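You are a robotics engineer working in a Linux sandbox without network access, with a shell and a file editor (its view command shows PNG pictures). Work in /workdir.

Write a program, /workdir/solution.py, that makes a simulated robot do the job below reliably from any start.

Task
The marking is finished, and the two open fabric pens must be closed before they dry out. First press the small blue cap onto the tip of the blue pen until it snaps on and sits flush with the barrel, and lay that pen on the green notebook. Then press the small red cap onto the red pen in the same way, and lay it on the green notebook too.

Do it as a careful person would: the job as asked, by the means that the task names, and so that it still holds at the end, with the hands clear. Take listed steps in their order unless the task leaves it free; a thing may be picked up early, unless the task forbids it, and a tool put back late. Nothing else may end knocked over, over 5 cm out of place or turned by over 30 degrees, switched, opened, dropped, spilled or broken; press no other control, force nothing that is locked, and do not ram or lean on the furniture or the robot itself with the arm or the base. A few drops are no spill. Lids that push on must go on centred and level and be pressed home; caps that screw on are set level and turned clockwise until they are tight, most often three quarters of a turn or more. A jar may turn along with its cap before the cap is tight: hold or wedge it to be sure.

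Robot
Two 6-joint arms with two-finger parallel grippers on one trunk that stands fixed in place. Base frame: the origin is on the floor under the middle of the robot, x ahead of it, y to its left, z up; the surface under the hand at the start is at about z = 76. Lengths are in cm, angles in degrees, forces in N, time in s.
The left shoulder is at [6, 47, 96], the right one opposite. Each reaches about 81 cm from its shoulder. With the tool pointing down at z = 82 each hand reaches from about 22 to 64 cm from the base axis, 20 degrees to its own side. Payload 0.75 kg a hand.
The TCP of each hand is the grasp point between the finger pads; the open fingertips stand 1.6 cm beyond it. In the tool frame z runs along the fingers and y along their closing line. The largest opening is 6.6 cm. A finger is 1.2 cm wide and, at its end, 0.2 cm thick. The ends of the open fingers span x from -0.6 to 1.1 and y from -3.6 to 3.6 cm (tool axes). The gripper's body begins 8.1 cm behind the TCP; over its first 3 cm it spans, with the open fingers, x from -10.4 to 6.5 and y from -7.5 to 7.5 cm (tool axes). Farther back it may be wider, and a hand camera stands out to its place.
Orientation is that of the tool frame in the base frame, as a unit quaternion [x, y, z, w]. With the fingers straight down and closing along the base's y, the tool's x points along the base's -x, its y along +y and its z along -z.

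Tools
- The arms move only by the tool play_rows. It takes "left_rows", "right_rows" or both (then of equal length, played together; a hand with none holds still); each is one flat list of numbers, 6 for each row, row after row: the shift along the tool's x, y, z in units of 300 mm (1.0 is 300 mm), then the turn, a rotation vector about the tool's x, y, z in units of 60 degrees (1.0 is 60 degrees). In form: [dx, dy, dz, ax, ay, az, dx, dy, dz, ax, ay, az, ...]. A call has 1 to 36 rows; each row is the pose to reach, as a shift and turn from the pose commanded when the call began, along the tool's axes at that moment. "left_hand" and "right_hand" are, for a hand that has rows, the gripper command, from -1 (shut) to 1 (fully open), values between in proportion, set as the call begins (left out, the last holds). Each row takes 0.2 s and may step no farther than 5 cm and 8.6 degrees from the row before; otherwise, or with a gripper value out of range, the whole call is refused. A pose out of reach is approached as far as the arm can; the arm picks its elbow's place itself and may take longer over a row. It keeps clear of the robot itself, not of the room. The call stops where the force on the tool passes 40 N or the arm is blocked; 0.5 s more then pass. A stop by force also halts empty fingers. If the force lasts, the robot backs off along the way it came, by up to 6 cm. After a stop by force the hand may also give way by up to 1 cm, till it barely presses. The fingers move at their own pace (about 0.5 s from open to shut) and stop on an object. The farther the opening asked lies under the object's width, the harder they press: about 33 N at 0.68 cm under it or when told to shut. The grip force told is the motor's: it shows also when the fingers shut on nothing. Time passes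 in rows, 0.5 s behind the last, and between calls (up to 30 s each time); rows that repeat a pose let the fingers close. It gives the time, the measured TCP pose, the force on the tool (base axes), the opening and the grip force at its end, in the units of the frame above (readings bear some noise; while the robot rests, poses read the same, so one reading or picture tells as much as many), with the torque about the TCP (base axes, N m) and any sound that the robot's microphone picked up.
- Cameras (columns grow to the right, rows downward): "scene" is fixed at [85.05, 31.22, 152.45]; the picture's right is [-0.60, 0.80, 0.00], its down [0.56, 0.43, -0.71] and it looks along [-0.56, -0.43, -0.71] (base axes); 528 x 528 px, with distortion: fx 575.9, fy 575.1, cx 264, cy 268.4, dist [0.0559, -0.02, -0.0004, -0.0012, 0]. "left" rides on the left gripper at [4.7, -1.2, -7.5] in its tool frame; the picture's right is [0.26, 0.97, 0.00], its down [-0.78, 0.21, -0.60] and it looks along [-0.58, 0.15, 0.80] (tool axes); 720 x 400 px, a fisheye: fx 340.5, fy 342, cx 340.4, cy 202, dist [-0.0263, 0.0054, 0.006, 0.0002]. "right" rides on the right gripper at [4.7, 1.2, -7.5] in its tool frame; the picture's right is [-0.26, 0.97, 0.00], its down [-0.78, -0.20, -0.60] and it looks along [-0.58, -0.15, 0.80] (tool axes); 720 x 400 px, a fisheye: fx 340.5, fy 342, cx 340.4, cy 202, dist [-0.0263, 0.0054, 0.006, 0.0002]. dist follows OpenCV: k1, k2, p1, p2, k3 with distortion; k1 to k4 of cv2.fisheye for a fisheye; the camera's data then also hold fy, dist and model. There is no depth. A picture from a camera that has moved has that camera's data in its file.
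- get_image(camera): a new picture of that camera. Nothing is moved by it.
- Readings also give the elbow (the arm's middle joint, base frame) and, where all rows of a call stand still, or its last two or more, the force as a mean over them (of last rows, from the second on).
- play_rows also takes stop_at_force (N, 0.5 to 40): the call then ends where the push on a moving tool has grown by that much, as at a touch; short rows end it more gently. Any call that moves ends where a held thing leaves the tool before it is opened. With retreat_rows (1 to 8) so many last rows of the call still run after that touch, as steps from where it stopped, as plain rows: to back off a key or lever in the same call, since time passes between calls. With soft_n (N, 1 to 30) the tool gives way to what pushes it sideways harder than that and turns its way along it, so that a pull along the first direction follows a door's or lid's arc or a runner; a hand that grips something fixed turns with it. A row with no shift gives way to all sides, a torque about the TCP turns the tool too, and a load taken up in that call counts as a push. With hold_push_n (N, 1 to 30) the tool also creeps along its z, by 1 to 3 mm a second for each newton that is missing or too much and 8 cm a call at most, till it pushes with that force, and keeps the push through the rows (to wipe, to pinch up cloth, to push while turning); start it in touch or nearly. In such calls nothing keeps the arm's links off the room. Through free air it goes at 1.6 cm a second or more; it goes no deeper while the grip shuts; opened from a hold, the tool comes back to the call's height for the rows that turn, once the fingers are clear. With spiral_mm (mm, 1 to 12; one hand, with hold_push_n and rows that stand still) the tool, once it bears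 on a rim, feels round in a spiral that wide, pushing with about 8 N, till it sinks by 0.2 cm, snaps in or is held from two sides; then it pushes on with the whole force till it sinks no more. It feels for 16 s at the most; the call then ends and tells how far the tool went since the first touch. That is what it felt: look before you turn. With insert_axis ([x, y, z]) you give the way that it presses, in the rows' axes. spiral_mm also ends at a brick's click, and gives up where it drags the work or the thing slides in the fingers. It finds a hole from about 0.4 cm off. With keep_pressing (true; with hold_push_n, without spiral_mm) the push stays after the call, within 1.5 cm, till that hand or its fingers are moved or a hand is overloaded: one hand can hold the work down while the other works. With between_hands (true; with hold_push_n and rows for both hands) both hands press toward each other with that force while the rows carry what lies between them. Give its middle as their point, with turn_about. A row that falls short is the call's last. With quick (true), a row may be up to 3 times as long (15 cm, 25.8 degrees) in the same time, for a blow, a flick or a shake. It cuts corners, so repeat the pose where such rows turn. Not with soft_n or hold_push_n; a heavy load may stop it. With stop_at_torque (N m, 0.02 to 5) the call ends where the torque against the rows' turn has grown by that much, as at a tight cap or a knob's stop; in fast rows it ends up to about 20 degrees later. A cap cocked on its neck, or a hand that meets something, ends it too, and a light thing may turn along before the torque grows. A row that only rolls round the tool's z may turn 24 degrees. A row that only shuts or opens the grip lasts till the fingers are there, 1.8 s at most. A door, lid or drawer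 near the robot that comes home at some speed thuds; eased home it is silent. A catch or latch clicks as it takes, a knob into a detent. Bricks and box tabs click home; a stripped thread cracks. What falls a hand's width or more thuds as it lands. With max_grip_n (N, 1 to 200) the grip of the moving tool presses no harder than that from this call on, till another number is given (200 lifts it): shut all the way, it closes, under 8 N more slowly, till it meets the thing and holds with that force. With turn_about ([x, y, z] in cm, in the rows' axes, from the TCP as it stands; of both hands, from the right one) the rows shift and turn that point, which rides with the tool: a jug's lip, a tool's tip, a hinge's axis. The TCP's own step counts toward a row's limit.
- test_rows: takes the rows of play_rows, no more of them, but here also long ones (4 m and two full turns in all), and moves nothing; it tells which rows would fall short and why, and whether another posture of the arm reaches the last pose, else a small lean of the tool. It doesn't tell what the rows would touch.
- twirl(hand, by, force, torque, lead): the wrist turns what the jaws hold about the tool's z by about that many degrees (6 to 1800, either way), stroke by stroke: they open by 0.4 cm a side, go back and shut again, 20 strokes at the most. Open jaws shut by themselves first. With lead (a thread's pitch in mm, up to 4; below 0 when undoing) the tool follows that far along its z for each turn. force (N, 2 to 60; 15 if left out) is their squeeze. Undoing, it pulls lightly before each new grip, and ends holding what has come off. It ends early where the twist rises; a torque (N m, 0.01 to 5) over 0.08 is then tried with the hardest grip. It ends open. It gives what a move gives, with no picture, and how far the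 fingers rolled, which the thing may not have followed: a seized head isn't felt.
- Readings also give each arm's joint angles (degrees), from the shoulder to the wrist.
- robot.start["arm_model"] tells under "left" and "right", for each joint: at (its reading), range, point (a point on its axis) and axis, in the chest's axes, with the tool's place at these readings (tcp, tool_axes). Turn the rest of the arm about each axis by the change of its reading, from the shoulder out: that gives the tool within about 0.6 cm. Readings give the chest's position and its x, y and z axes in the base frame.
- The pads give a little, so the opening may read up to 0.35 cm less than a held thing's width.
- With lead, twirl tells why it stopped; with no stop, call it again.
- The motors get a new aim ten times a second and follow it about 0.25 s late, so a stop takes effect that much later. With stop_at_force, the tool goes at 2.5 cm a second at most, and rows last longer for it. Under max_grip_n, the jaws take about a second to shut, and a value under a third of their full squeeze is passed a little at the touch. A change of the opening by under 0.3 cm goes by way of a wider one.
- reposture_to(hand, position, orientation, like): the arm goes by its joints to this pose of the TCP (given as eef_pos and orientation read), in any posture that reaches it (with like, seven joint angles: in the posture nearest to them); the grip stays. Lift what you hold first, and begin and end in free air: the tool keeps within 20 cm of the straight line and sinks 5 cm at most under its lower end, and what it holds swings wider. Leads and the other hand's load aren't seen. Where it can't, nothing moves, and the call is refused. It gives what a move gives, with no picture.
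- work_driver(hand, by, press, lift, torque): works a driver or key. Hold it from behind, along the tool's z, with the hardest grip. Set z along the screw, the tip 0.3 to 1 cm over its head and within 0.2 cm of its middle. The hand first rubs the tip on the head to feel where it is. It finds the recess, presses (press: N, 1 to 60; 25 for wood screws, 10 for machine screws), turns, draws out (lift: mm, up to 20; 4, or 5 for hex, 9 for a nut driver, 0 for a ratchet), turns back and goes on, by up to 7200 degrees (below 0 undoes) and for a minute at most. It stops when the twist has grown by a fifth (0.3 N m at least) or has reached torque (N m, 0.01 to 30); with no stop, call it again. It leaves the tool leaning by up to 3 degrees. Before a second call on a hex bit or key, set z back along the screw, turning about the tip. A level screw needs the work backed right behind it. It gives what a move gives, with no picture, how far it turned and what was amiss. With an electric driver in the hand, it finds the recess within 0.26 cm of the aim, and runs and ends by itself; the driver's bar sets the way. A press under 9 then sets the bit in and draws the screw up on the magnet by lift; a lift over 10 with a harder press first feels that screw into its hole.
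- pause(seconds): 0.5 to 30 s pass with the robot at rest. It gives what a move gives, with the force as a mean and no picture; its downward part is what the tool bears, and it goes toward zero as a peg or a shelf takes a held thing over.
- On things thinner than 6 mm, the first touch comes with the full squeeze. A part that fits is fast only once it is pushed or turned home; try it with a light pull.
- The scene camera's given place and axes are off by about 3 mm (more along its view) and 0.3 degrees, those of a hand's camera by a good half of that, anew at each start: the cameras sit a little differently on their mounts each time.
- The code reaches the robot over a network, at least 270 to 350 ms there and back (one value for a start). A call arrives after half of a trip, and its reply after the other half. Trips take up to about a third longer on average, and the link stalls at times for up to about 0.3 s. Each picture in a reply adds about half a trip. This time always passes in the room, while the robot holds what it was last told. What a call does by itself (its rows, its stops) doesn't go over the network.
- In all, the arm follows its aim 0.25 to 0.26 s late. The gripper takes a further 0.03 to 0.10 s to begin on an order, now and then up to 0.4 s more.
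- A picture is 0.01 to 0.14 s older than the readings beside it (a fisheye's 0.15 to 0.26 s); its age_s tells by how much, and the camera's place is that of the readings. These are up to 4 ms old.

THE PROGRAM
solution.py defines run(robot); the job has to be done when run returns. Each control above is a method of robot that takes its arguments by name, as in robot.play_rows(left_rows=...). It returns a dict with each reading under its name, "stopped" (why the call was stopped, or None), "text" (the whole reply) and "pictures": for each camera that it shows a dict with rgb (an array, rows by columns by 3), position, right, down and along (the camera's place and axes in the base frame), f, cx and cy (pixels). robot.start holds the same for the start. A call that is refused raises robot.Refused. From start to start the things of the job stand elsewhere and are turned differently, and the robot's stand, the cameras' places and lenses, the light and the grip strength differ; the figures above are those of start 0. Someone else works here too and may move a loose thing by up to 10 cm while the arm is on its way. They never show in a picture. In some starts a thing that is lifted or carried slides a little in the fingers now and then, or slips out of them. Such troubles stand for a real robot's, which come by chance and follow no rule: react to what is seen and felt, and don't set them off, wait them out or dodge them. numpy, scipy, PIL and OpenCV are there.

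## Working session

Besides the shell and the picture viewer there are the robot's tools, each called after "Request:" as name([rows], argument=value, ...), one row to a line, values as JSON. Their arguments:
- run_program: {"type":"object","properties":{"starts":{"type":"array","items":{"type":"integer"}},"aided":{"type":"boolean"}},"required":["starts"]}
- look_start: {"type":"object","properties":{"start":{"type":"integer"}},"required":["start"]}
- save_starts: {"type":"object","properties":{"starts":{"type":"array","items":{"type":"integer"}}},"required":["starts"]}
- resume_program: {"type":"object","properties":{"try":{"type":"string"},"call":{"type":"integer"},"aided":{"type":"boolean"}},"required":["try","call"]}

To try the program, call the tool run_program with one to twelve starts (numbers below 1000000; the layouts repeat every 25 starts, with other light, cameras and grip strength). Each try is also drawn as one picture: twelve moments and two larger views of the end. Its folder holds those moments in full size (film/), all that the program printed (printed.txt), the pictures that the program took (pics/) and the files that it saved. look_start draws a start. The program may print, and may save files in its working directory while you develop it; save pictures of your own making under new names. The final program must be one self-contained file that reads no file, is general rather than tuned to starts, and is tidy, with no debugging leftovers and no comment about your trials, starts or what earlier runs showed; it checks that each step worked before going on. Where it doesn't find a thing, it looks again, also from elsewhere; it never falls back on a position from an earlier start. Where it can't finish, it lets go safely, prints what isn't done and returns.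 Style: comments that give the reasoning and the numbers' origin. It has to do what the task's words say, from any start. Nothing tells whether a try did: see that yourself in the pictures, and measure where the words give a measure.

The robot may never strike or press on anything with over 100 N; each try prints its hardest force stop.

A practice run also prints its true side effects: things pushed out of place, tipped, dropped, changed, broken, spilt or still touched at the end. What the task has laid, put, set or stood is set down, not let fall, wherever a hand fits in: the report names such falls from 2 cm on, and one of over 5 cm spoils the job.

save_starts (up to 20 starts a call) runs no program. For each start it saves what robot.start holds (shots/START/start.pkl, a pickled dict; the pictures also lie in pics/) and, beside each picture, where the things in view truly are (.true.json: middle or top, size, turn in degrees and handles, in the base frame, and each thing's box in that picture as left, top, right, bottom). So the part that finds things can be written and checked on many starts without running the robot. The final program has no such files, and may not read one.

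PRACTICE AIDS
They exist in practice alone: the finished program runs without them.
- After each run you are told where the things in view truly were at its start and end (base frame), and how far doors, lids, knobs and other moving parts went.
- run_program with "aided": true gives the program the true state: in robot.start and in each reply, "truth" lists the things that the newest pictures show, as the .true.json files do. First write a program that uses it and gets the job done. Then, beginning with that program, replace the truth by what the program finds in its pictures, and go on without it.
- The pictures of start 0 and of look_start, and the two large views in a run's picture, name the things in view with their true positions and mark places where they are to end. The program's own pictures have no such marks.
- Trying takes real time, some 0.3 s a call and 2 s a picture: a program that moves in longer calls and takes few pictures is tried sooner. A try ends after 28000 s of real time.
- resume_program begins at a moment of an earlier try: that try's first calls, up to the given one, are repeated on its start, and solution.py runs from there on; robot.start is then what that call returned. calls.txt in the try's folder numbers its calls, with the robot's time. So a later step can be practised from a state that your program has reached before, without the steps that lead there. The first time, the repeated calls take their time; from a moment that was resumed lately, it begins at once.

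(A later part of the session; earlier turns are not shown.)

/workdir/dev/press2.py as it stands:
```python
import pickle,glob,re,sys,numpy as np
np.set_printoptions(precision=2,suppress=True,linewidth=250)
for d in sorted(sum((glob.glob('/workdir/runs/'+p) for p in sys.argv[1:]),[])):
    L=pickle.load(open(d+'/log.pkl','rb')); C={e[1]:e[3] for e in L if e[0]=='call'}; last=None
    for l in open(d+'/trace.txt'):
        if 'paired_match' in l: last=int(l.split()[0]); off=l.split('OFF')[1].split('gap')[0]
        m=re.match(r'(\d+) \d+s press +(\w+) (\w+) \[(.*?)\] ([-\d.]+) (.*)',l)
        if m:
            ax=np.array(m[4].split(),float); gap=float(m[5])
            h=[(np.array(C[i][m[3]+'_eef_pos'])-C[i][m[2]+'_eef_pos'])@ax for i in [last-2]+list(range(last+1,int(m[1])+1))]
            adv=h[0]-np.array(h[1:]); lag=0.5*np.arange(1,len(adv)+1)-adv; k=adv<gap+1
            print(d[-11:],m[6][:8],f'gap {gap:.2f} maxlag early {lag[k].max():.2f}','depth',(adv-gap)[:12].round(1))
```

```bash
cd /workdir && cat src/20_vision.py
```

```text
# ------------------------------------------------------------------ seeing

# A pixel has a colour if that channel exceeds both others by a share of itself
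# plus a floor for the grain, or by the ceiling (pale, glossy spots). Red needs
# the largest share because the room is warm in tone; glare bleaches the notebook.
COLOURS = {"red": (0, 0.28, 4, 55), "green": (1, 0.04, 9, 20), "blue": (2, 0.2, 4, 40)}

# How well a rod explains a picture: the share of the colour near it that lies inside
# its silhouette, the share of the silhouette that has that colour, and the fit's cost.
Match = namedtuple("Match", "rod agrees filled cost")


def peak(image, size):
    return ndimage.maximum_filter(image, size)


def closed(mask, size):
    brush = cv2.getStructuringElement(cv2.MORPH_ELLIPSE, (size, size))
    return cv2.morphologyEx(mask.astype(np.uint8), cv2.MORPH_CLOSE, brush) > 0


def pure_red(rgb, excess):
    """Where red has as much blue in it as green, judged against the picture's greys.

    As a share of the red's excess, crimson cloth has 0.15 or more blue over, wood 0.45 under.
    """
    _, green, blue = np.moveaxis(rgb + 1, 2, 0)
    top = rgb.max(axis=2)
    grey = (np.ptp(rgb, axis=2) < 0.35 * top) & (top > 25) & (top < 230)
    cast = np.quantile(np.append((blue / green)[grey], 1), 0.8)   # most greys here are warm
    tint = blue / cast - green
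    return ndimage.binary_opening((tint > -0.45 * excess) & (tint < 0.12 * excess))


class View:
    """A picture with its camera."""

    def __init__(self, picture):
        self.rgb = np.asarray(picture["rgb"])
        self.eye = np.array(picture["position"], float)
        self.R = axes(picture["right"], picture["down"])
        self.f = picture["f"]
        self.K = np.array([[self.f, 0, picture["cx"]],
                           [0, picture.get("fy", self.f), picture["cy"]], [0, 0, 1.0]])
        self.dist = np.array(picture.get("dist", np.zeros(5)), float)
        self.lens = cv2.fisheye if picture.get("model") == "fisheye" else cv2
        self.masks = {}

    def project(self, points):
        local = (np.reshape(points, (-1, 3)) - self.eye) @ self.R
        none = np.zeros(3)
        return self.lens.projectPoints(local[:, None], none, none, self.K, self.dist)[0][:, 0]

    def rays(self, pixels):
        pixels = np.array(pixels, float).reshape(-1, 1, 2)
        plane = self.lens.undistortPoints(pixels, self.K, self.dist)[:, 0]
        rays = np.column_stack([plane, np.ones(len(plane))]) @ self.R.T
        return rays / norm(rays, axis=1, keepdims=True)

    def at_height(self, pixels, z):
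        rays = self.rays(pixels)
        return self.eye + rays * ((z - self.eye[2]) / np.minimum(rays[:, 2:], -0.05))

    def mask(self, colour):
        if colour not in self.masks:
            channel, share, floor, ceiling = COLOURS[colour]
            rgb = cv2.GaussianBlur(self.rgb.astype(np.float32), (0, 0), 0.9)
            excess = rgb[..., channel] - np.delete(rgb, channel, axis=2).max(axis=2)
            mask = excess > np.minimum(share * rgb[..., channel] + floor, ceiling)
            if colour == "red":
                mask &= pure_red(rgb, excess)
                # An overexposed pen looks pale, yet its glow on the warm table reaches 45.
                mask &= (excess > 48) | ~peak(mask & (rgb[..., channel] > 245), 61)
            if colour == "green":   # the notebook is bright, its glow on the fingers dim
                mask &= rgb[..., channel] > 90
            # A blurred edge truly lies where the colour has fallen to about half.
            mask &= excess > 0.5 * peak(excess, 5)
            # A pen's glow on the fingers has a fifth of its colour close by, a twelfth farther off.
            mask &= excess > np.maximum(0.22 * peak(excess, 61), 0.1 * peak(excess, 241))
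            mask = closed(mask, 5)
            if self.lens is cv2.fisheye and colour != "green":
                # Close by, a rod's width tells its depth, so all of it has to count: the blue
                # that pales toward the edges, and glints and lettering up to 21 pixels wide.
                bright = rgb.max(axis=2) > 70
                if colour == "blue":
                    pale = bright & (excess > np.maximum(6, peak(excess, 3) / 2))
                    near = peak(mask, 15)
                    bluish_wall = peak(ndimage.binary_opening(pale & ~near), 17)
                    mask |= pale & near & ~bluish_wall
                mask |= bright & ndimage.binary_fill_holes(closed(mask, 21))
            self.masks[colour] = mask.astype(np.uint8)
        return self.masks[colour]

    def outlines(self, colour):
        """The border pixels of each patch of a colour."""
        found = cv2.findContours(self.mask(colour), cv2.RETR_EXTERNAL, cv2.CHAIN_APPROX_NONE)[0]
        return [outline[:, 0] for outline in found if cv2.contourArea(outline) >= 12]


SUPPORT_ANGLES = np.radians(np.linspace(-90, 90, 13))


def clearance(eye, rays, rod, parts=None):
    """By how many cm each ray misses the rod, or some parts of it (a hit: below 0).

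    Seen along a ray, each ring of the rod is an ellipse and a convex part is their
    hull; the distance to a hull is the largest one over its supporting lines.
    """
    offset = eye - rod.middle
    cos = rays @ rod.axis
    sin = np.sqrt(np.maximum(1 - cos ** 2, 1e-6))
    beside = np.abs(rays @ np.cross(rod.axis, offset)) / sin
    along = (offset @ rod.axis - cos * (rays @ offset)) / sin
    c, s = np.cos(SUPPORT_ANGLES)[:, None], np.sin(SUPPORT_ANGLES)[:, None]
    ray_reach = c * beside + s * along
    ring_shift, ring_reach = s * sin, np.sqrt(c ** 2 + (s * cos) ** 2)

    def to_part(part):
        reach = np.max([place * ring_shift + radius * ring_reach for place, radius in part], axis=0)
        return (ray_reach - reach).max(axis=0)

    return np.min([to_part(part) for part in parts or SHAPES[rod.kind]], axis=0)


class Evidence:
    """What the pixels within some reach of one or two guessed rods say about them."""

    # The cost of a square cm of colour left outside the silhouette, where being off the
    # guess by one sigma costs 1: clear edges then win, faint ones leave the guess alone.
    TRUST = 30

    def __init__(self, view, colour, guesses, reach):
        spines = np.vstack([rod.spine() for rod in guesses])
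        pixel_size = np.zeros(view.rgb.shape[:2], np.float32)   # in cm, where a rod may be
        for centre, size in zip(view.project(spines), norm(spines - view.eye, axis=1) / view.f):
            centre = np.clip(centre, -2000, 2000).astype(int).tolist()
            cv2.circle(pixel_size, centre, int((reach + 0.8) / size), float(size), -1)
        pixel_size[0, 0] = size   # never none
        # An even scatter (the R2 pattern) of 6000 pixels stands for them all.
        row, column = np.nonzero(pixel_size)
        share = min(1.0, 6000 / len(row))
        chosen = (0.7549 * row + 0.5698 * column) % 1 < share
        pixels = row[chosen], column[chosen]
        self.eye, self.rays = view.eye, view.rays(np.column_stack(pixels[::-1]))
        self.pixel = pixel_size[pixels]
        self.coloured = view.mask(colour)[pixels] > 0
        # The cover's green is a fifth stronger than the other channels, even in the arm's shadow.
        red, green, blue = view.rgb[pixels].T
        self.cover = (view.mask("green")[pixels] > 0) | (green > 1.2 * np.maximum(red, blue))
        self.cover |= green > 190
        bright = np.clip((view.rgb[pixels].max(axis=1) - 50.0) / 60, 0, 1)
        # Two layers: the silhouette, and a cap's mouth, which shows as a black disc. Other
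        # colours say less than the rod's own (fingers, glints), and dark ones least (shadow).
        self.wanted = np.array([self.coloured, ~self.coloured & (bright == 0)], float)
        weights = [np.where(self.coloured, 1.0, 0.15 + 0.35 * bright),
                   np.where(self.coloured, 0.4, 0.25)]
        self.weights = self.pixel * np.sqrt(np.array(weights) * self.TRUST / share)
        self.known = {}

    def misses(self, rod):
        """Each ray's clearance from a rod and from its mouth; a fit asks for many twice."""
        key = rod.kind, *rod.middle, *rod.axis
            self.known[key] = misses = np.full(self.wanted.shape, np.inf)
            misses[0] = clearance(self.eye, self.rays, rod)
            if rod.kind == "cap" and (self.eye - rod.at(-CAP_HALF)) @ rod.axis < 0:
                misses[1] = clearance(self.eye, self.rays, rod, [MOUTH])

    def misfits(self, rods, blur):
        """Each pixel's weighted error, for silhouettes with an edge blurred by some cm."""
        # Masks come out half a pixel too wide, and the heavier weight inside would push
        # the edge out by about a third of the blur.
        misses = np.min([self.misses(rod) for rod in rods], axis=0) - self.pixel / 2
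        inside = 0.5 - 0.5 * np.tanh(misses / np.maximum(blur, self.pixel) - 0.3)
        return (self.weights * (inside - self.wanted)).ravel()

    def judge(self, rod, cost=0.0, hidden_by=None):
        miss = self.misses(rod)[0]
        if hidden_by:
            miss = np.where(self.misses(hidden_by)[0] < 0.05, np.inf, miss)
        near, on, inside = (np.sum(self.coloured & (miss < by)) for by in (1, 0.05 + self.pixel, 0))
        return Match(rod, on / (1 + near), inside / (1 + np.sum(miss < 0)), cost)

    def on_cover(self, rod):
        """Whether all round the rod is the notebook's green, or its white lettering and glare."""
        ring = np.abs(self.misses(rod)[0] - 0.6) < 0.3
        return np.sum(self.cover & ring) > 0.75 * np.sum(ring)


def leeway(rod, shift, tilt, normal=UP, shift_normal=None, tilt_normal=None):
    """How far a guess may be off (one sigma), with other figures along a normal if given.

    The six rows are the changes of the rod's middle and axis for five parameters.
    """
    along = np.outer(normal, normal)
    spread = np.zeros((6, 5))
    spread[:3, :3] = shift * (np.eye(3) - along) + (shift_normal or shift) * along
    sideways = axes(rod.axis, np.eye(3)[np.argmin(np.abs(rod.axis))])[:, 1:]
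    tilts = tilt * (np.eye(3) - along) + (tilt_normal or tilt) * along
    spread[3:, 3:] = np.radians(tilts) @ sideways
    return spread


def fit(misfits, count, probes):
    """The parameters (each expected at 0, sigma 1) with the least misfit, and its cost.

    The first five are also started from the best two of so many random probes.
    """
    def cost(x, blur):
        return np.sum(misfits(x, blur) ** 2) + x @ x

    def refine(x, blurs):
        for blur in blurs:
            misfit = misfits(x, blur)
            slope = np.array([misfits(x + d, blur) - misfit for d in 0.005 * np.eye(count)]) / 0.005
            # Against a sharp mask, Gauss-Newton steps come out half as long again.
            x = x - np.linalg.solve(1.6 * slope @ slope.T + np.eye(count), slope @ misfit + x)
        return x

    scatter = np.random.default_rng(0).normal(size=(probes, count)) * (np.arange(count) < 5)
    tries = [np.zeros(count)] + sorted(scatter, key=lambda x: cost(x, 0.3))[:2]
    best = min((refine(x, (0.3, 0.2, 0.15, 0.12, 0.1)) for x in tries), key=lambda x: cost(x, 0.1))
    best = refine(best, (0.1, 0.07, 0.07, 0.05, 0.05, 0.04, 0.04))
    return best, cost(best, 0.04)


def locate(evidence, guess, spread, probes=0):
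    """Find a rod within the leeway of a guess."""
    best, cost = fit(lambda x, blur: evidence.misfits([guess.changed(spread @ x)], blur), 5, probes)
    return evidence.judge(guess.changed(spread @ best), cost)


def triangulated(rods, eyes):
    """One rod from two sightings: each gives the plane through its eye and the axis."""
    normals = [np.cross(rod.axis, rod.middle - eye) for rod, eye in zip(rods, eyes)]
    axis = unit(np.cross(*normals))
    axis *= np.sign(axis @ rods[0].axis)
    ray = rods[0].at(NIB) - eyes[0]
    nib = eyes[0] + ray * ((eyes[1] - eyes[0]) @ normals[1]) / (ray @ normals[1])
    return Rod(rods[0].kind, nib - NIB * axis, axis)


def resting_match(view, colour, kind, outline, ground=TABLE):
    """The resting rod of a kind that best explains a patch; or None."""
    points = view.at_height(outline, ground + 0.55)
    way = np.linalg.svd(points - points.mean(axis=0), full_matrices=False)[2][0]
    spans = (points - points.mean(axis=0)) @ np.column_stack([way, np.cross(way, UP)])
    length, width = np.ptp(spans, axis=0)
    middle = points.mean(axis=0) + way * (spans[:, 0].max() - length / 2)
    # Seen from aside, a standing cap covers up to 9 of the table behind it.
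    if not (0.6 < width < 3.5 and (1 < length < 9 if kind == "cap" else 10 < length < 23)):
        return None
    guesses = [Rod(kind, middle, way), Rod(kind, middle, -way)]
    evidence = Evidence(view, colour, guesses[:1], 1.5)
    if ground == TABLE and evidence.on_cover(guesses[0]):
        return resting_match(view, colour, kind, outline, BOOK_TOP)
    if kind == "cap":
        guesses.append(Rod(kind, view.at_height(outline.mean(axis=0), ground + CAP_HALF)[0], UP))
    # Height and level are known but for the camera's own error.
    matches = [locate(evidence, guess, leeway(guess, 1.0, 3 if guess.stands else 15, UP, 0.4, 3))
               for guess in guesses]
    # From afar, a standing cap looks like one that lies pointing away; it is the likelier.
    return min(matches, key=lambda match: match.cost - 3 * match.rod.stands)


def resting_rods(view, colour, kind, near, reach):
    """The rods of a colour and kind that rest within reach of a point, the nearest first."""
    def among(outlines, filled):
        matches = [resting_match(view, colour, kind, outline) for outline in outlines]
        rods = [m.rod for m in matches if m and m.agrees > 0.85 and m.filled > filled]
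        rods.sort(key=lambda rod: norm(rod.middle - near))
        return [rod for rod in rods if norm(rod.middle - near) < reach]

    # Glare may bleach a stretch of a pen, which then shows as two patches.
    patches = sorted(view.outlines(colour), key=len)
    pairs = [] if kind == "cap" else combinations(patches[-4:], 2)
    return among(patches, 0.6) or among(map(np.vstack, pairs), 0.45)


class Book(namedtuple("Book", "middle R size area")):
    """The rectangle round the area that has been seen of the notebook, its long side first."""

    @classmethod
    def around(cls, points):
        area = cv2.contourArea(cv2.convexHull(points[:, :2].astype(np.float32)))

        def boxed(yaw):
            R = turn(yaw * UP)
            low, high = (points @ R).min(axis=0), (points @ R).max(axis=0)
            return cls(R @ (low + high) / 2, R, (high - low)[:2], area)

        def waste(book):
            # Three corners fit two equal boxes; the one along the diagonal is too long.
            return np.prod(book.size + 3 * np.maximum(book.size - BOOK_SIZE, 0))

        return min(map(boxed, range(0, 180, 2)), key=waste)

    @property
    def whole(self):
        """Whether all four corners have been seen; its sides make it look 0.8 larger."""
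        right_size = np.abs(self.size - BOOK_SIZE - 0.8).max() < 2
        return right_size and self.area > 0.8 * np.prod(self.size)

    def margins(self, points):
        """How far inside the edge each point lies."""
        return (BOOK_SIZE / 2 - np.abs((points - self.middle) @ self.R)[:, :2]).min(axis=1)

    def overhang(self, view):
        """How far the green in a picture reaches over the edge, 20 stray pixels apart."""
        beyond = np.sort(-self.margins(green_points(view)))
        return beyond[:-20].max(initial=0)


def green_points(view):
    """The border of all green on the table; the notebook's sides show below its top."""
    patches = [view.at_height(outline, BOOK_TOP - 0.5) for outline in view.outlines("green")]
    patches = [p for p in patches if np.ptp(p, axis=0).max() > 3 and np.abs(p).max() < 110]
    return np.vstack(patches + [np.empty((0, 3))])
```

```bash
cd /workdir && sed -n 315,352p src/40_job.py; cat runs/033_start36/printed.txt; echo ----; cat runs/033_start39/printed.txt; cat dev/tr.sh; wc -l runs/033_start36/trace.txt
```

```text
        except Setback:
            taker.shift(-6 * taker.aim.R[:, 2])
            raise
        giver.release()
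        giver.shift(-7 * giver.aim.R[:, 2])
        giver.travel(giver.home)

    def resting_pose(self, arm, offers):
        """The easiest pose that brings the held thing onto one of some priced rods."""
        poses = []
        for (price, rod), roll in product(offers, (0, -8, 8, -16, 16, -24, 24)):
            closing = np.cross(rod.axis, UP) * arm.held.axis[0]
            if rod.stands:
                closing = arm.sideways(rod.middle)
            pose = pose_for(arm.held, rod, turn(roll * rod.axis) @ closing)
            poses.append((price + 3 * abs(roll), pose))
        return easiest(arm, poses)

    def bring_over(self, arm, goal):
        """Carry a thing to just above its resting pose, still clear of any pen that lies there."""
        self.make_way(arm.other, goal.p)
        arm.travel(goal.shifted(LIFT))
        arm.settle(goal.shifted(2.5 * UP), tolerance=0.5)

    def set_down(self, arm, floor=LOWEST):
        arm.lower(floor)
        self.places[self.colour, arm.held.kind] = arm.held.in_base(arm.pose)
        arm.release(1.7)   # the pen comes to rest between the fingers and cannot roll off
        arm.lift_off(AJAR)

    def put_back(self, arm):
        """Set what a hand holds down where such a thing was, by the other hand if need be."""
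        if not arm.held:
            return
        kind, offers = arm.held.kind, []
        ways, height = [turn(yaw * UP) @ X for yaw in range(0, 360, 15)], TABLE + 0.6
        if kind == "cap" and arm.held.stands:
            ways, height = [-np.sign(arm.held.axis[2]) * UP], TABLE + CAP_HALF
29 Trying again: the right hand has lost what it held.
72 Trying again: the nib has not gone into the cap.
98 Trying again: the right hand missed the cap.
102 Trying again: the blue cap is not where it was seen.
157 Trying again: the nib has not gone into the cap.
213 Trying again: the right hand missed the cap.
331 Trying again: the right hand has lost what it held.
366 Trying again: the nib has not gone into the cap.
393 Trying again: the nib has not gone into the cap.
474 Trying again: the nib has not gone into the cap.
509 Trying again: the nib has not gone into the cap.
589 Trying again: the nib has not gone into the cap.
637 Trying again: the nib has not gone into the cap.
714 Trying again: the nib has not gone into the cap.
736 Trying again: the nib has not gone into the cap.
822 Giving up: the nib has not gone into the cap. Not done: cap the red pen; lay the red pen on the notebook; see that the blue pen still lies there.
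----
29 Trying again: the right hand has lost what it held.
73 Trying again: the cap would not line up with the pen.
106 Trying again: the nib has not gone into the cap.
169 Trying again: the nib has not gone into the cap.
261 Trying again: the nib has not gone into the cap.
322 Trying again: the nib has not gone into the cap.
430 Trying again: the cap would not line up with the pen.
503 Trying again: the nib has not gone into the cap.
643 Trying again: the right hand has lost what it held.
742 Both pens are capped and lie on the notebook.
#!/bin/sh
# tr.sh run start from to [width]
awk -v a=$3 -v b=$4 '/^[0-9]/{n=$1+0} n>=a && n<=b' runs/$(printf %03d $1)_start$2/trace.txt | sed 's/  */ /g; s/\[ /[/g' | cut -c1-${5:-230}
516 runs/033_start36/trace.txt
```

```bash
cd /workdir && cat dev/trace.py; python3 dev/press2.py '033*'
```

```text
# ---- development tracing (not part of the final program)
import pickle, traceback, functools
np.set_printoptions(precision=2, suppress=True, linewidth=200)
import builtins, sys
OUT = []
def print(*a, **k):
    OUT.append(' '.join(map(str, a)))
    if 'V' in globals() or not (OUT[-1][0].isdigit() or OUT[-1].startswith('      TRUE') or 'heard: snap' in OUT[-1]): builtins.print(NOW['n'], OUT[-1][:600 if 'Traceback' not in OUT[-1] else None])
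LOG = []; NOW = {'t': 0, 'n': 0}
def _show(x):
    if isinstance(x, Arm): return x.side
    if isinstance(x, Match): return f'{_show(x.rod)} a{x.agrees:.2f} f{x.filled:.2f} c{x.cost:.1f}'
    if isinstance(x, Rod): return f'{x.kind}{x.middle}{x.axis}'
    if isinstance(x, Pose): return f'P{x.p}z{x.R[:,2]}x{x.R[:,0]}'
    if isinstance(x, View): return f'view{getattr(x,"n",0)}'
    if isinstance(x, (Job, Evidence)): return ''
    if isinstance(x, np.ndarray): return str(x) if x.size < 7 else ''
    if isinstance(x, (list, tuple)): return '[' + ', '.join(map(_show, x)) + ']'
    if isinstance(x, float): return f'{x:.2f}'
    return str(x)
def _note(view, rod): LOG.append(('fit', getattr(view, 'n', 0), tuple(rod), JOB[0].colour))
def _trace(owner, name):
    f = owner[name] if isinstance(owner, dict) else getattr(owner, name)
    @functools.wraps(f)
    def g(*a, **k):
        try: r = f(*a, **k)
        except Exception as e:
            print(f"{NOW['n']} {NOW['t']:.0f}s {name}", *map(_show, a), 'RAISED', repr(e)); raise
        extra = ''; shown = a; res = r
        arms = [x for x in a if isinstance(x, Arm)]
        if name == 'grip': extra = ' held ' + ' '.join(_show(x.held) + f' w{x.opening}' for x in arms)
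        if name in ('settle', 'lower'): extra = f' tips {arms[0].tip_height:.2f} at {arms[0].pose.p} lead {arms[0].lead}'; shown = a[:2]
        if name == 'held_match':
            _note(a[0], r[0].rod); shown = [a[0], a[2]]; res = [r[0]._replace(rod=r[0].rod.in_tool(a[3])), r[1]]; extra = f'gain {LAST[-2].cost - LAST[-1].cost:.1f}'
        if name == 'paired_match':
            cap, pen = r[1], r[3].rod; way = cap.at(-CAP_HALF) - pen.at(NIB); shown = [a[4] if len(a) > 4 else k['doubt']]; res = r[0]
            extra = ' '.join(f'a{m.agrees:.2f} f{m.filled:.2f}' for m in r[2:]) + f' OFF {across(way, pen.axis)} gap {way@pen.axis:.2f} ang {np.degrees(cap.axis-pen.axis)}'
            for v, m in zip(a[0], r[2:]): _note(v, m.rod)
            _note(a[0][1], cap)
        if name == 'sight': extra = f'a{LAST[-1].agrees:.2f} f{LAST[-1].filled:.2f}'; LOG.append(('fit', NOW['n'], tuple(r[0]), a[0].colour))
        if name == 'resting_rods' and r and JOB[0]: _note(a[0], r[0])
        if name == 'find_book': extra = f'{a[0].book.middle} {a[0].book.size}'
        print(f"{NOW['n']} {NOW['t']:.0f}s {name}", *map(_show, shown), '->', _show(res), extra)
        return r
    if isinstance(owner, dict): owner[name] = g
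    else: setattr(owner, name, g)
for _n in ('held_match', 'paired_match', 'resting_rods'): _trace(globals(), _n)
for _n in ('settle', 'lower', 'grip'): _trace(Arm, _n)
for _n in ('find_book', 'sight', 'press', 'hand_over', 'laying_pose', 'lies_on_book', 'wears_cap', 'set_down', 'overlook'): _trace(Job, _n)
_locate = locate; LAST = []
def locate(*a, **k):
    LAST.append(_locate(*a, **k)); return LAST[-1]
_view = Job.view
JOB = [None]
def _view2(self, camera):
    JOB[0] = self; v = _view(self, camera); v.n = NOW['n']; return v
Job.view = _view2
class Spy:
    def __init__(s, r):
        s.r = r; s.start = r.start; s.Refused = r.Refused; s.last = None
        LOG.append(('call', 0, 'start', dict(r.start)))
    def __getattr__(s, name):
        def call(**k):
            rep = getattr(s.r, name)(**k); NOW['n'] += 1; NOW['t'] = rep.get('t', NOW['t'])
            LOG.append(('call', NOW['n'], name, dict(rep)))
            t = [l for l in rep['text'].split('\n') if not l.startswith(('left_', 'right_', 'chest', 't:', 'left joints', 'right joints', 'taken', 'stops so far'))]
            if t: print('   !!', NOW['n'], t)
            if name == 'get_image' and 'truth' in rep:
                now = [(o['name'][:7], o['centre'], o.get('yaw'), o.get('tilt')) for o in rep['truth'] if 'pen' in o['name'] or 'note' in o['name']]
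                new = [o for o in now if o not in (s.last or [])]; s.last = (s.last or []) + new
                if new: print('      TRUE', new)
            return rep
        return call
if 'DROP' in globals():   # practice: let go of a thing once, right after lifting it
    _pick = Job.pick
    def _pick2(self, arm, rod, *a):
        _pick(self, arm, rod, *a); key = self.colour, rod.kind
        if key in DROP:
            yaw, tip, down = DROP.pop(key); yaw *= np.sin(1e3 * self.robot.start["left_eef_pos"][0]); P = arm.aim; arm.play(arm.path(Pose(P.p - down * UP, turn(yaw * UP) @ P.R @ turn(-tip * Y))))
            held = arm.held; arm.release(); arm.held = held; arm.play([arm.aim] * 4, 0.0)
    Job.pick = _pick2
    _sd = Job.set_down
    def _sd2(self, arm, *a):
        if arm.held.kind == 'capped pen' and DROP.pop((self.colour, 'lay'), None):
            held = arm.held; arm.release(); arm.held = held; arm.play([arm.aim] * 4, 0.0)
        _sd(self, arm, *a)
    Job.set_down = _sd2
_run = run
def run(robot):
    try: _run(Spy(robot))
    except Exception: print(traceback.format_exc())
    if 'V' not in globals(): pickle.dump(LOG, open('log.pkl', 'wb')); open('trace.txt', 'w').write('\n'.join(OUT) + '\n')
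/033_start1 -> True  gap 1.16 maxlag early 0.38 depth [-0.5 -0.2  0.3  0.6  1.   1.2  1.5  2.5  2.5  2.5  2.6  2.8]
/033_start1 -> True  gap 1.42 maxlag early 0.18 depth [-0.8 -0.4  0.1  0.6  0.9  1.3  1.3  1.4  1.4  2.6  2.6  2.7]
033_start35 -> True  gap 1.38 maxlag early 0.02 depth [-0.8 -0.4  0.2  0.7  1.1  1.4  2.1  2.6  2.7  2.7  2.7  2.8]
033_start35 -> False gap 2.38 maxlag early 1.65 depth [-2.  -1.4 -1.  -0.5 -0.1 -0.1 -0.1 -0. ]
033_start35 -> True  gap 1.13 maxlag early 0.40 depth [-0.7 -0.3  0.1  0.5  1.   1.4  2.   2.5  2.5  2.5  2.6  2.7]
033_start36 -> False gap 1.23 maxlag early 1.88 depth [-0.7 -0.3 -0.2 -0.2 -0.1 -0.1]
033_start36 -> False gap 1.09 maxlag early 1.75 depth [-0.6 -0.2  0.1  0.1  0.2  0.2]
033_start36 -> True  gap 1.23 maxlag early 0.32 depth [-0.7 -0.2  0.2  0.6  1.   1.1  1.1  1.5  2.4  2.4  2.5  2.6]
033_start36 -> False gap 1.16 maxlag early 1.63 depth [-0.7 -0.4 -0.4 -0.4 -0.3]
033_start36 -> False gap 1.36 maxlag early 1.57 depth [-0.9 -0.5 -0.5 -0.4 -0.4]
033_start36 -> False gap 1.15 maxlag early 1.69 depth [-0.8 -0.4 -0.4 -0.3 -0.3]
033_start36 -> False gap 1.61 maxlag early 1.80 depth [-1.  -0.6 -0.4 -0.5 -0.4 -0.4]
033_start36 -> False gap 1.01 maxlag early 1.82 depth [-0.5 -0.4 -0.4 -0.3 -0.3]
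033_start36 -> False gap 1.43 maxlag early 1.50 depth [-1.  -0.5 -0.5 -0.5 -0.4]
033_start36 -> False gap 1.37 maxlag early 1.56 depth [-0.9 -0.5 -0.5 -0.5 -0.4]
033_start36 -> False gap 1.13 maxlag early 1.73 depth [-0.7 -0.4 -0.4 -0.4 -0.4]
033_start36 -> False gap 1.17 maxlag early 1.59 depth [-0.7 -0.3 -0.3 -0.2 -0.3]
033_start37 -> True  gap 1.32 maxlag early 0.31 depth [-0.7 -0.2  0.3  0.5  0.9  1.2  1.9  2.5  2.7  2.7  2.7  2.8]
033_start37 -> False gap 1.35 maxlag early 1.57 depth [-0.8 -0.3  0.   0.   0.1  0.1]
033_start37 -> True  gap 1.35 maxlag early 0.10 depth [-1.  -0.4  0.1  0.6  1.   1.4  2.   2.6  2.6  2.7  2.7  2.7]
033_start38 -> False gap 1.08 maxlag early 1.71 depth [-0.6  0.   0.2  0.1  0.2  0.2]
033_start38 -> True  gap 1.10 maxlag early 0.17 depth [-0.8 -0.1  0.3  0.8  1.2  1.7  2.3  2.4  2.4  2.4  2.5  2.6]
033_start38 -> False gap 1.09 maxlag early 1.77 depth [-0.6 -0.1  0.1  0.1  0.2  0.1]
033_start38 -> True  gap 1.37 maxlag early -0.06 depth [-0.7 -0.3  0.4  0.7  1.2  1.7  2.2  2.4  2.4  2.4  2.5  2.5]
033_start39 -> False gap 1.30 maxlag early 1.74 depth [-0.9 -0.2 -0.1 -0.1 -0.  -0. ]
033_start39 -> False gap 1.22 maxlag early 1.92 depth [-0.7 -0.2 -0.2 -0.1 -0.1 -0.1]
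033_start39 -> False gap 1.25 maxlag early 1.83 depth [-0.8 -0.3 -0.1 -0.1 -0.1 -0.1]
033_start39 -> False gap 1.34 maxlag early 1.82 depth [-0.8 -0.4 -0.2 -0.1 -0.1 -0.2]
033_start39 -> False gap 1.20 maxlag early 1.57 depth [-0.6 -0.4 -0.3 -0.3 -0.3]
033_start39 -> True  gap 1.24 maxlag early 0.36 depth [-0.9 -0.4  0.1  0.5  0.9  1.3  1.9  2.4  2.5  2.6  2.6  2.7]
033_start39 -> True  gap 1.25 maxlag early 0.26 depth [-0.9 -0.4  0.1  0.6  1.   1.3  1.3  2.4  2.5  2.6  2.6  2.8]
```

```bash
cd /workdir && dev/tr.sh 33 36 325 520 200 | grep -v settle
```

```text
327 572s grip right cap[35.62 -0.5 77.51][-0. -0.03 1. ] -> None held cap[0.66 0. 1.48][-0.33 0. -0.94] w1.15
Trying again: the right hand has lost what it held.
 TRUE [('red fab', [37.9, 19.1, 83.7], 0.0, 89), ('pen cap', [32.6, -0.4, 77.7], -62.0, 180)]
332 581s resting_rods view332 red cap [42.36 -1.66 77.67] 65 -> [cap[32.54 0.04 76.47][-0.9 0.44 0.01]] 
333 581s held_match view333 pen[2.07 0. 1.22][-1. 0. 0.01] -> [pen[1.96 0.17 1.21][-1. -0. 0.01] a1.00 f0.98 c54.5, False] gain 0.4
 TRUE [('red fab', [32.6, 26.9, 84.7], -133.0, 93)]
337 596s resting_rods view337 red cap [32.54 0.04 76.47] 14 -> [cap[32.55 0.87 77.5 ][-0.01 -0.04 1. ]] 
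 TRUE [('red fab', [32.6, 26.9, 84.8], -133.0, 93)]
339 601s resting_rods view339 red cap [32.55 0.87 77.5 ] 14 -> [cap[32.33 0.99 77.9 ][0. -0.02 1. ]] 
 TRUE [('red fab', [32.6, 26.9, 84.8], -132.0, 93)]
341 604s sight right cap[32.33 0.99 77.9 ][0. -0.02 1. ] 0.60 0.30 -> [cap[31.95 0.96 77.86][-0.02 -0.04 1. ], True, [27.9 -4.49 87.72]] a1.00 f0.92
344 611s grip right cap[31.95 0.96 77.86][-0.02 -0.04 1. ] -> None held cap[0.47 0. 1.4 ][-0.3 0. -0.95] w1.18
 TRUE [('red fab', [32.6, 26.9, 84.9], -132.0, 93), ('pen cap', [34.2, -18.8, 102.4], -77.0, 177)]
347 616s held_match view347 cap[0.47 0. 1.4 ][-0.3 0. -0.95] -> [cap[0.45 0.04 1.42][-0.29 -0. -0.96] a0.98 f0.79 c47.3, False] gain 0.1
 TRUE [('red fab', [34.0, -17.7, 89.0], -94.0, 2), ('pen cap', [34.2, -18.9, 102.4], -78.0, 176)]
349 621s held_match view349 pen[2.07 0. 1.22][-1. 0. 0.01] -> [pen[2.08 0.08 1.34][-1. -0. 0.01] a1.00 f0.92 c85.2, False] gain 0.1
 TRUE [('red fab', [34.0, -17.8, 89.1], -94.0, 2), ('pen cap', [34.1, -19.1, 101.0], -78.0, 179)]
352 625s paired_match 1.40 -> [0.09 1.44 -0.63 -0.05 -0.03 -0. ] a0.95 f0.24 a0.99 f0.82 OFF [-0.27 -1.19 -0.09] gap 3.93 ang [2.89 3.53 0.19]
 TRUE [('red fab', [34.0, -17.9, 89.1], -94.0, 2), ('pen cap', [34.4, -17.8, 98.4], -77.0, 176)]
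356 632s paired_match 0.40 -> [-0.26 1.42 -0.86 -0.09 -0.04 -0. ] a0.99 f0.56 a0.97 f0.86 OFF [0.33 0.27 0.05] gap 1.34 ang [-0.79 -0.84 -0.15]
 TRUE [('pen cap', [34.0, -18.0, 98.2], -77.0, 176)]
359 637s paired_match 0.40 -> [-0.26 1.45 -0.74 -0.12 -0.05 -0. ] a0.97 f0.57 a1.00 f0.83 OFF [-0.12 0.02 -0.01] gap 1.16 ang [1.53 1.43 0.26]
364 644s press left right [-0.09 -0.11 0.99] 1.16 -> False 
Trying again: the nib has not gone into the cap.
 TRUE [('red fab', [34.0, -17.8, 88.0], -94.0, 3), ('pen cap', [29.7, -30.7, 96.7], -86.0, 160)]
367 648s held_match view367 pen[2.07 0. 1.22][-1. 0. 0.01] -> [pen[2.04 0.13 1.33][-1. -0. 0.01] a1.00 f0.91 c87.0, False] gain 0.1
 TRUE [('red fab', [28.7, 10.3, 89.8], -151.0, 92), ('pen cap', [33.7, -19.2, 103.1], -78.0, 177)]
370 656s held_match view370 cap[0.47 0. 1.4 ][-0.3 0. -0.95] -> [cap[0.4 0.01 1.37][-0.29 -0. -0.96] a1.00 f0.78 c44.7, False] gain 0.2
 TRUE [('red fab', [34.0, -17.8, 89.0], -100.0, 3), ('pen cap', [33.8, -19.1, 103.2], -78.0, 177)]
372 661s held_match view372 pen[2.07 0. 1.22][-1. 0. 0.01] -> [pen[2.04 0.12 1.32][-1. -0. 0.01] a1.00 f0.91 c84.8, False] gain 0.0
 TRUE [('red fab', [34.0, -17.8, 89.1], -100.0, 2), ('pen cap', [34.0, -19.2, 100.6], -78.0, 178)]
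 TRUE [('red fab', [34.0, -17.9, 89.1], -100.0, 2)]
375 664s paired_match 1.40 -> [0.08 1.3 -0.58 -0.03 -0.03 -0. ] a0.90 f0.17 a0.98 f0.86 OFF [-0.41 -1.18 -0.08] gap 3.49 ang [1.78 3.22 0.12]
 TRUE [('pen cap', [35.3, -16.8, 100.0], -77.0, 178)]
378 669s paired_match 1.40 -> [-0.31 1.5 -1.12 -0.1 0.01 0. ] a0.97 f0.71 a0.98 f0.98 OFF [1.38 1.03 0.14] gap 3.09 ang [4.53 0.35 0.2 ]
 TRUE [('red fab', [34.0, -18.0, 89.1], -100.0, 2), ('pen cap', [34.0, -17.8, 97.9], -77.0, 176)]
381 674s paired_match 0.40 -> [-0.4 1.59 -0.75 -0.14 -0.03 -0. ] a0.98 f0.70 a0.99 f0.79 OFF [0.04 0.26 0.03] gap 0.74 ang [1.62 4.01 0.43]
 TRUE [('red fab', [33.9, -18.0, 89.0], -101.0, 2), ('pen cap', [33.9, -18.1, 98.3], -77.0, 173)]
386 683s paired_match 0.40 -> [-0.31 1.55 -0.77 -0.13 -0.05 -0. ] a0.99 f0.61 a0.98 f0.83 OFF [-0.03 0.12 0.01] gap 1.36 ang [-2.63 -0.81 -0.42]
391 691s press left right [-0.09 -0.12 0.99] 1.36 -> False 
Trying again: the nib has not gone into the cap.
405 716s lower right 75.00 -> None tips 77.50 at [36.54 -0.01 79.27] lead [-0.1 -0.13 -0.76]
407 719s set_down right -> None 
422 744s lower left 75.00 -> None tips 75.99 at [47.04 19.42 77.6 ] lead [-0.14 0.13 -0.64]
424 748s set_down left -> None 
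 TRUE [('red fab', [47.0, 17.7, 76.5], 1.0, 90), ('pen cap', [37.0, -1.3, 77.7], -67.0, 180)]
428 752s resting_rods view428 red pen [47.04 17.36 76.36] 14 -> [pen[46.96 17.08 76.46][0. 1. -0.04]] 
430 756s sight left pen[46.96 17.08 76.46][0. 1. -0.04] 0.60 0.30 -> [pen[46.76 17.32 76.5 ][0. 1. -0.04], True, [47.97 14.92 86.94]] a1.00 f1.00
438 768s lower left -> None tips 76.00 at [47.09 19.42 77.61] lead [0.04 -0.09 -0.51]
439 770s grip left pen[46.76 17.32 76.5 ][0. 1. -0.04] -> None held pen[2.07 0. 1.13][-1. 0. 0.03] w0.91
 TRUE [('red fab', [46.5, 18.1, 82.7], 2.0, 88)]
441 772s held_match view441 pen[2.07 0. 1.13][-1. 0. 0.03] -> [pen[1.9 0.16 1.1 ][-1. -0. 0.01] a1.00 f0.98 c76.9, False] gain -8.3
 TRUE [('red fab', [46.5, 18.1, 82.8], 2.0, 88)]
442 772s held_match view442 pen[2.07 0. 1.13][-1. 0. 0.03] -> [pen[1.88 0.14 1.08][-1. -0. 0.01] a1.00 f0.98 c86.4, False] gain 1.3
 TRUE [('red fab', [46.6, 18.0, 82.9], 2.0, 88)]
444 777s resting_rods view444 red cap [36.54 -0.02 77.79] 14 -> [cap[37.2 0.37 77.75][-0. -0.01 1. ]] 
 TRUE [('red fab', [46.6, 17.9, 83.0], 2.0, 88)]
446 780s sight right cap[37.2 0.37 77.75][-0. -0.01 1. ] 0.60 0.30 -> [cap[36.56 0.1 77.63][-0.01 -0.03 1. ], True, [32.24 -4.96 87.28]] a1.00 f0.94
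449 787s grip right cap[36.56 0.1 77.63][-0.01 -0.03 1. ] -> None held cap[0.59 0. 1.4 ][-0.32 0. -0.95] w1.18
 TRUE [('red fab', [46.7, 17.8, 83.4], 2.0, 88), ('pen cap', [34.2, -18.6, 102.8], -79.0, 178)]
452 792s held_match view452 cap[0.59 0. 1.4 ][-0.32 0. -0.95] -> [cap[0.49 0.01 1.32][-0.31 0. -0.95] a0.98 f0.83 c43.9, False] gain 0.4
 TRUE [('red fab', [34.0, -17.7, 89.0], -139.0, 1), ('pen cap', [34.1, -18.8, 102.8], -79.0, 178)]
455 799s held_match view455 pen[2.07 0. 1.13][-1. 0. 0.03] -> [pen[2. 0.14 1.22][-1. 0. 0.02] a1.00 f0.90 c89.4, False] gain 0.3
 TRUE [('red fab', [34.0, -17.8, 89.1], -139.0, 1), ('pen cap', [33.9, -19.0, 101.2], -79.0, 180)]
 TRUE [('pen cap', [33.9, -19.0, 101.1], -79.0, 180)]
458 803s paired_match 1.40 -> [0.33 1.5 -0.95 0.05 0.02 0. ] a0.00 f0.00 a0.99 f0.80 OFF [-0.92 -1.71 0.08] gap 4.14 ang [-4.68 -3.97 -0. ]
 TRUE [('red fab', [34.0, -17.9, 89.1], -139.0, 1), ('pen cap', [35.3, -16.6, 99.9], -78.0, 180)]
461 808s paired_match 1.40 -> [-0.27 1.52 -1.41 -0.11 -0.01 0. ] a0.97 f0.72 a0.95 f0.94 OFF [1.53 0.96 0.17] gap 3.11 ang [4.72 -0.93 0.25]
 TRUE [('pen cap', [33.9, -17.6, 97.7], -79.0, 175)]
464 813s paired_match 0.40 -> [-0.42 1.57 -1. -0.11 -0.03 -0. ] a0.98 f0.62 a0.98 f0.77 OFF [-0. 0.22 0.02] gap 0.57 ang [-1.11 2.48 0.01]
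 TRUE [('pen cap', [33.9, -17.9, 98.3], -78.0, 175)]
 TRUE [('pen cap', [33.9, -17.9, 98.2], -78.0, 175)]
467 818s paired_match 0.40 -> [-0.39 1.61 -0.89 -0.14 -0.05 -0. ] a0.97 f0.60 a0.99 f0.81 OFF [0.04 0.01 0.01] gap 1.15 ang [1.36 1.5 0.26]
472 825s press left right [-0.11 -0.09 0.99] 1.15 -> False 
Trying again: the nib has not gone into the cap.
 TRUE [('red fab', [33.9, -17.8, 88.1], -139.0, 2), ('pen cap', [29.4, -30.8, 97.1], -88.0, 160)]
475 829s held_match view475 pen[2.07 0. 1.13][-1. 0. 0.03] -> [pen[1.99 0.13 1.23][-1. 0. 0.02] a1.00 f0.90 c90.9, False] gain 0.4
 TRUE [('red fab', [28.4, 10.4, 89.8], -148.0, 92), ('pen cap', [33.7, -19.2, 103.5], -79.0, 178)]
478 836s held_match view478 cap[0.59 0. 1.4 ][-0.32 0. -0.95] -> [cap[0.5 0. 1.33][-0.31 0. -0.95] a0.98 f0.83 c45.7, False] gain 0.4
 TRUE [('red fab', [34.0, -17.8, 89.0], -139.0, 1), ('pen cap', [33.8, -19.1, 103.6], -79.0, 179)]
480 841s held_match view480 pen[2.07 0. 1.13][-1. 0. 0.03] -> [pen[2. 0.12 1.22][-1. 0. 0.01] a1.00 f0.90 c87.9, False] gain 0.4
 TRUE [('pen cap', [33.9, -19.2, 100.9], -79.0, 180)]
483 845s paired_match 1.40 -> [0.53 2.11 -0.16 0.06 0.11 0. ] a0.00 f0.00 a0.99 f0.66 OFF [-1.08 -2.5 0.3 ] gap 2.89 ang [-5.5 -7.97 0.26]
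 TRUE [('pen cap', [35.1, -16.7, 100.7], -78.0, 180)]
 TRUE [('red fab', [34.0, -18.0, 89.1], -139.0, 1)]
486 850s paired_match 1.40 -> [-0.03 1.5 -1.46 -0.09 -0.05 -0. ] a0.98 f0.57 a0.96 f0.92 OFF [1.29 1. 0.17] gap 4.16 ang [4.93 0.88 0.33]
 TRUE [('pen cap', [34.1, -17.6, 97.6], -79.0, 174)]
489 855s paired_match 0.40 -> [-0.49 1.64 -0.65 -0.1 -0.01 -0. ] a0.98 f0.70 a0.99 f0.77 OFF [0.31 0.36 0.04] gap 0.16 ang [-3.16 -1.03 -0.41]
 TRUE [('red fab', [34.0, -18.0, 89.0], -139.0, 1), ('pen cap', [33.9, -17.9, 98.6], -78.0, 177)]
 TRUE [('pen cap', [33.9, -17.9, 98.5], -78.0, 177)]
493 862s paired_match 0.40 -> [-0.27 1.66 -0.89 -0.15 -0.04 -0. ] a0.96 f0.49 a1.00 f0.78 OFF [-0.09 -0.02 -0.01] gap 1.50 ang [4.28 3.93 0.59]
 TRUE [('red fab', [34.0, -18.0, 88.9], -139.0, 1), ('pen cap', [33.9, -17.9, 98.0], -79.0, 170)]
 TRUE [('pen cap', [33.9, -18.0, 97.9], -79.0, 170)]
498 871s paired_match 0.40 -> [-0.48 1.6 -0.72 -0.14 -0.04 -0. ] a0.97 f0.67 a0.99 f0.94 OFF [0.21 0.2 0.04] gap 0.87 ang [-2.74 -1. -0.48]
 TRUE [('pen cap', [33.8, -18.0, 98.4], -78.0, 172)]
501 876s paired_match 0.40 -> [-0.38 1.61 -0.94 -0.14 -0.05 -0. ] a0.97 f0.61 a0.98 f0.93 OFF [0.05 0.11 0.02] gap 1.61 ang [-0.14 -0.76 -0.1 ]
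507 884s press left right [-0.12 -0.1 0.99] 1.61 -> False 
Trying again: the nib has not gone into the cap.
```

```bash
cd /workdir && dev/tr.sh 33 39 25 600 210 | grep -E "grip right|Trying|press|set_down|resting_rods.*cap|pen cap" | sed "s/('blue fa[^)]*)//; s/('red fab[^)]*)//" | awk '/TRUE/{t=$0; next} {if(t){print t; t=""}; print}' | cut -c1-190
```

```text
25 42s grip right cap[36.91 -7.31 77.86][-0.06 0. 1. ] -> None held cap[0.51 0. 1.33][-0.31 0. -0.95] w1.17
Trying again: the right hand has lost what it held.
 TRUE [, ('pen cap', [37.4, -8.3, 76.6], -79.0, 90)]
30 51s resting_rods view30 blue cap [37.38 -6.52 77.65] 65 -> [cap[36.71 -8.04 76.55][0.98 0.18 0.01]] 
34 62s resting_rods view34 blue cap [36.71 -8.04 76.55] 14 -> [cap[38.07 -8.6 76.7 ][-0.97 -0.25 0.01]] 
46 81s grip right cap[37.58 -8.69 76.7 ][0.97 0.25 -0. ] -> None held cap[0.13 0. 0.81][-1. 0. 0.01] w1.15
 TRUE [('pen cap', [32.5, -2.7, 101.0], 36.0, 176)]
Trying again: the cap would not line up with the pen.
 TRUE [, ('pen cap', [33.9, 1.4, 100.2], 37.0, 177)]
104 190s press left right [-0.07 0.07 0.99] 1.30 -> False 
Trying again: the nib has not gone into the cap.
 TRUE [, ('pen cap', [29.1, -29.8, 97.4], -51.0, 92)]
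118 220s set_down right -> None 
 TRUE [, ('pen cap', [37.9, -8.0, 77.3], 31.0, 63)]
122 228s resting_rods view122 blue cap [38.21 -8.31 77.88] 14 -> [cap[38.24 -8.32 77.05][-0.94 -0.34 -0.01]] 
135 249s grip right cap[38.24 -8.26 77.18][0.96 0.3 0.02] -> None held cap[0.08 0. 0.5 ][-1. 0. -0.02] w1.15
 TRUE [('pen cap', [33.6, 1.1, 100.2], 61.0, 12)]
167 306s press left right [-0.12 0.06 0.99] 1.22 -> False 
Trying again: the nib has not gone into the cap.
179 334s set_down right -> None 
192 356s set_down left -> None 
 TRUE [, ('noteboo', [50.3, -14.4, 76.7], 93.0, 0), ('pen cap', [38.2, -8.3, 77.4], -24.0, 118)]
214 392s resting_rods view214 blue cap [38.28 -8.3 78.02] 14 -> [cap[38.84 -8.61 76.86][-0.97 -0.26 -0. ]] 
226 411s grip right cap[38.59 -8.63 76.99][0.96 0.29 0.01] -> None held cap[0.18 0. 0.94][-1. 0. -0.01] w1.1
 TRUE [('pen cap', [33.9, 1.1, 100.1], -24.0, 172)]
259 483s press left right [-0.11 0.1 0.99] 1.25 -> False 
Trying again: the nib has not gone into the cap.
 TRUE [, ('pen cap', [28.9, -30.2, 97.9], -54.0, 120)]
272 512s set_down right -> None 
 TRUE [, ('noteboo', [50.5, -14.6, 76.7], 94.0, 0), ('pen cap', [38.2, -8.8, 77.3], 97.0, 64)]
277 521s resting_rods view277 blue cap [39.02 -8.37 77.88] 14 -> [cap[38.94 -9.23 77.08][-0.99 0.13 0. ]] 
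291 543s grip right cap[38.44 -9.25 77.12][0.99 -0.1 0.01] -> None held cap[0.24 0. 0.37][-1. 0. -0.01] w1.06
 TRUE [, ('pen cap', [34.0, 1.0, 100.3], 169.0, 8)]
320 597s press left right [-0.07 0.07 1. ] 1.34 -> False 
Trying again: the nib has not gone into the cap.
332 624s set_down right -> None 
344 645s set_down left -> None 
 TRUE [, ('noteboo', [51.0, -15.0, 76.7], 95.0, 0), ('pen cap', [39.1, -8.3, 77.5], -124.0, 127)]
366 680s resting_rods view366 blue cap [39.23 -8.16 78.32] 14 -> [cap[39.46 -8.67 77.17][-0.98 -0.22 -0.01]] 
378 699s grip right cap[39.38 -8.63 77.32][0.99 0.14 0.02] -> None held cap[0.17 0. 0.9 ][-1. 0. -0.02] w1.17
 TRUE [('pen cap', [33.6, 0.8, 100.0], -96.0, 148)]
Trying again: the cap would not line up with the pen.
 TRUE [('pen cap', [29.0, -29.9, 97.3], -110.0, 127)]
442 827s set_down right -> None 
 TRUE [, ('noteboo', [51.0, -14.9, 76.7], 95.0, 0), ('pen cap', [38.9, -8.9, 77.4], -157.0, 119)]
445 830s resting_rods view445 blue cap [39. -9.04 77.18] 14 -> [cap[39.62 -9.44 76.94][-0.9 0.43 -0.01]] 
460 855s grip right cap[39.16 -9.38 77.01][0.89 -0.45 0.02] -> None held cap[0.14 0. 0.74][-1. 0. -0.03] w0.92
 TRUE [, ('pen cap', [33.6, 0.7, 99.7], -30.0, 158)]
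501 941s press left right [-0.17 0. 0.98] 1.20 -> False 
Trying again: the nib has not gone into the cap.
 TRUE [, ('pen cap', [28.6, -30.2, 98.2], -54.0, 124)]
518 975s set_down right -> None 
 TRUE [, ('noteboo', [51.0, -15.9, 76.7], 101.0, 0), ('pen cap', [38.0, -8.6, 76.6], 105.0, 90)]
523 984s resting_rods view523 blue cap [38.96 -8.31 77.01] 14 -> [cap[38.53 -8.9 77.07][-0.96 -0.29 0. ]] 
536 1005s grip right cap[38.06 -9.04 77.28][0.95 0.31 0. ] -> None held cap[-0.03 0. 0.27][-1. 0. 0.] w1.15
 TRUE [, ('pen cap', [34.1, 1.1, 100.2], 165.0, 2)]
573 1068s press left right [-0.03 0.08 1. ] 1.24 -> True 
 TRUE [('pen cap', [38.5, 2.0, 101.2], 161.0, 27)]
594 1102s grip right capped pen[35.76 1.25 95.81][0.28 0.37 0.89] -> None held capped pen[-1.47 0. 1.29][-0.94 0. 0.35] w0.87
```

```bash
cd /workdir && python3 dev/full.py 033_36:339,341,359,356 && cat dev/full.py
```

```text
"""python3 dev/full.py run:call,call ...: overlay the logged fits on whole pictures"""
import glob,sys
for f in ('src/10_head.py','src/20_vision.py','dev/draw.py'): exec(open(f).read())
ims=[]
for a in sys.argv[1:]:
    run,want=a.split(':'); L,C=load(run)
    for n in map(int,want.split(',')):
        F=[e for e in L if e[0]=='fit' and e[1]==n]; v=viewof(C[n]); col=[e for e in L if e[0]=='fit' and e[1]<=n+1][-1][3]
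        im=draw(v,col,[Rod(*e[2]) for e in F],(110,0,610,400),1); cv2.putText(im,f'{run}:{n}',(4,20),0,.7,(255,0,255),2); ims.append(im)
mont(ims,min(3,len(ims)),'/tmp/m.png')
```

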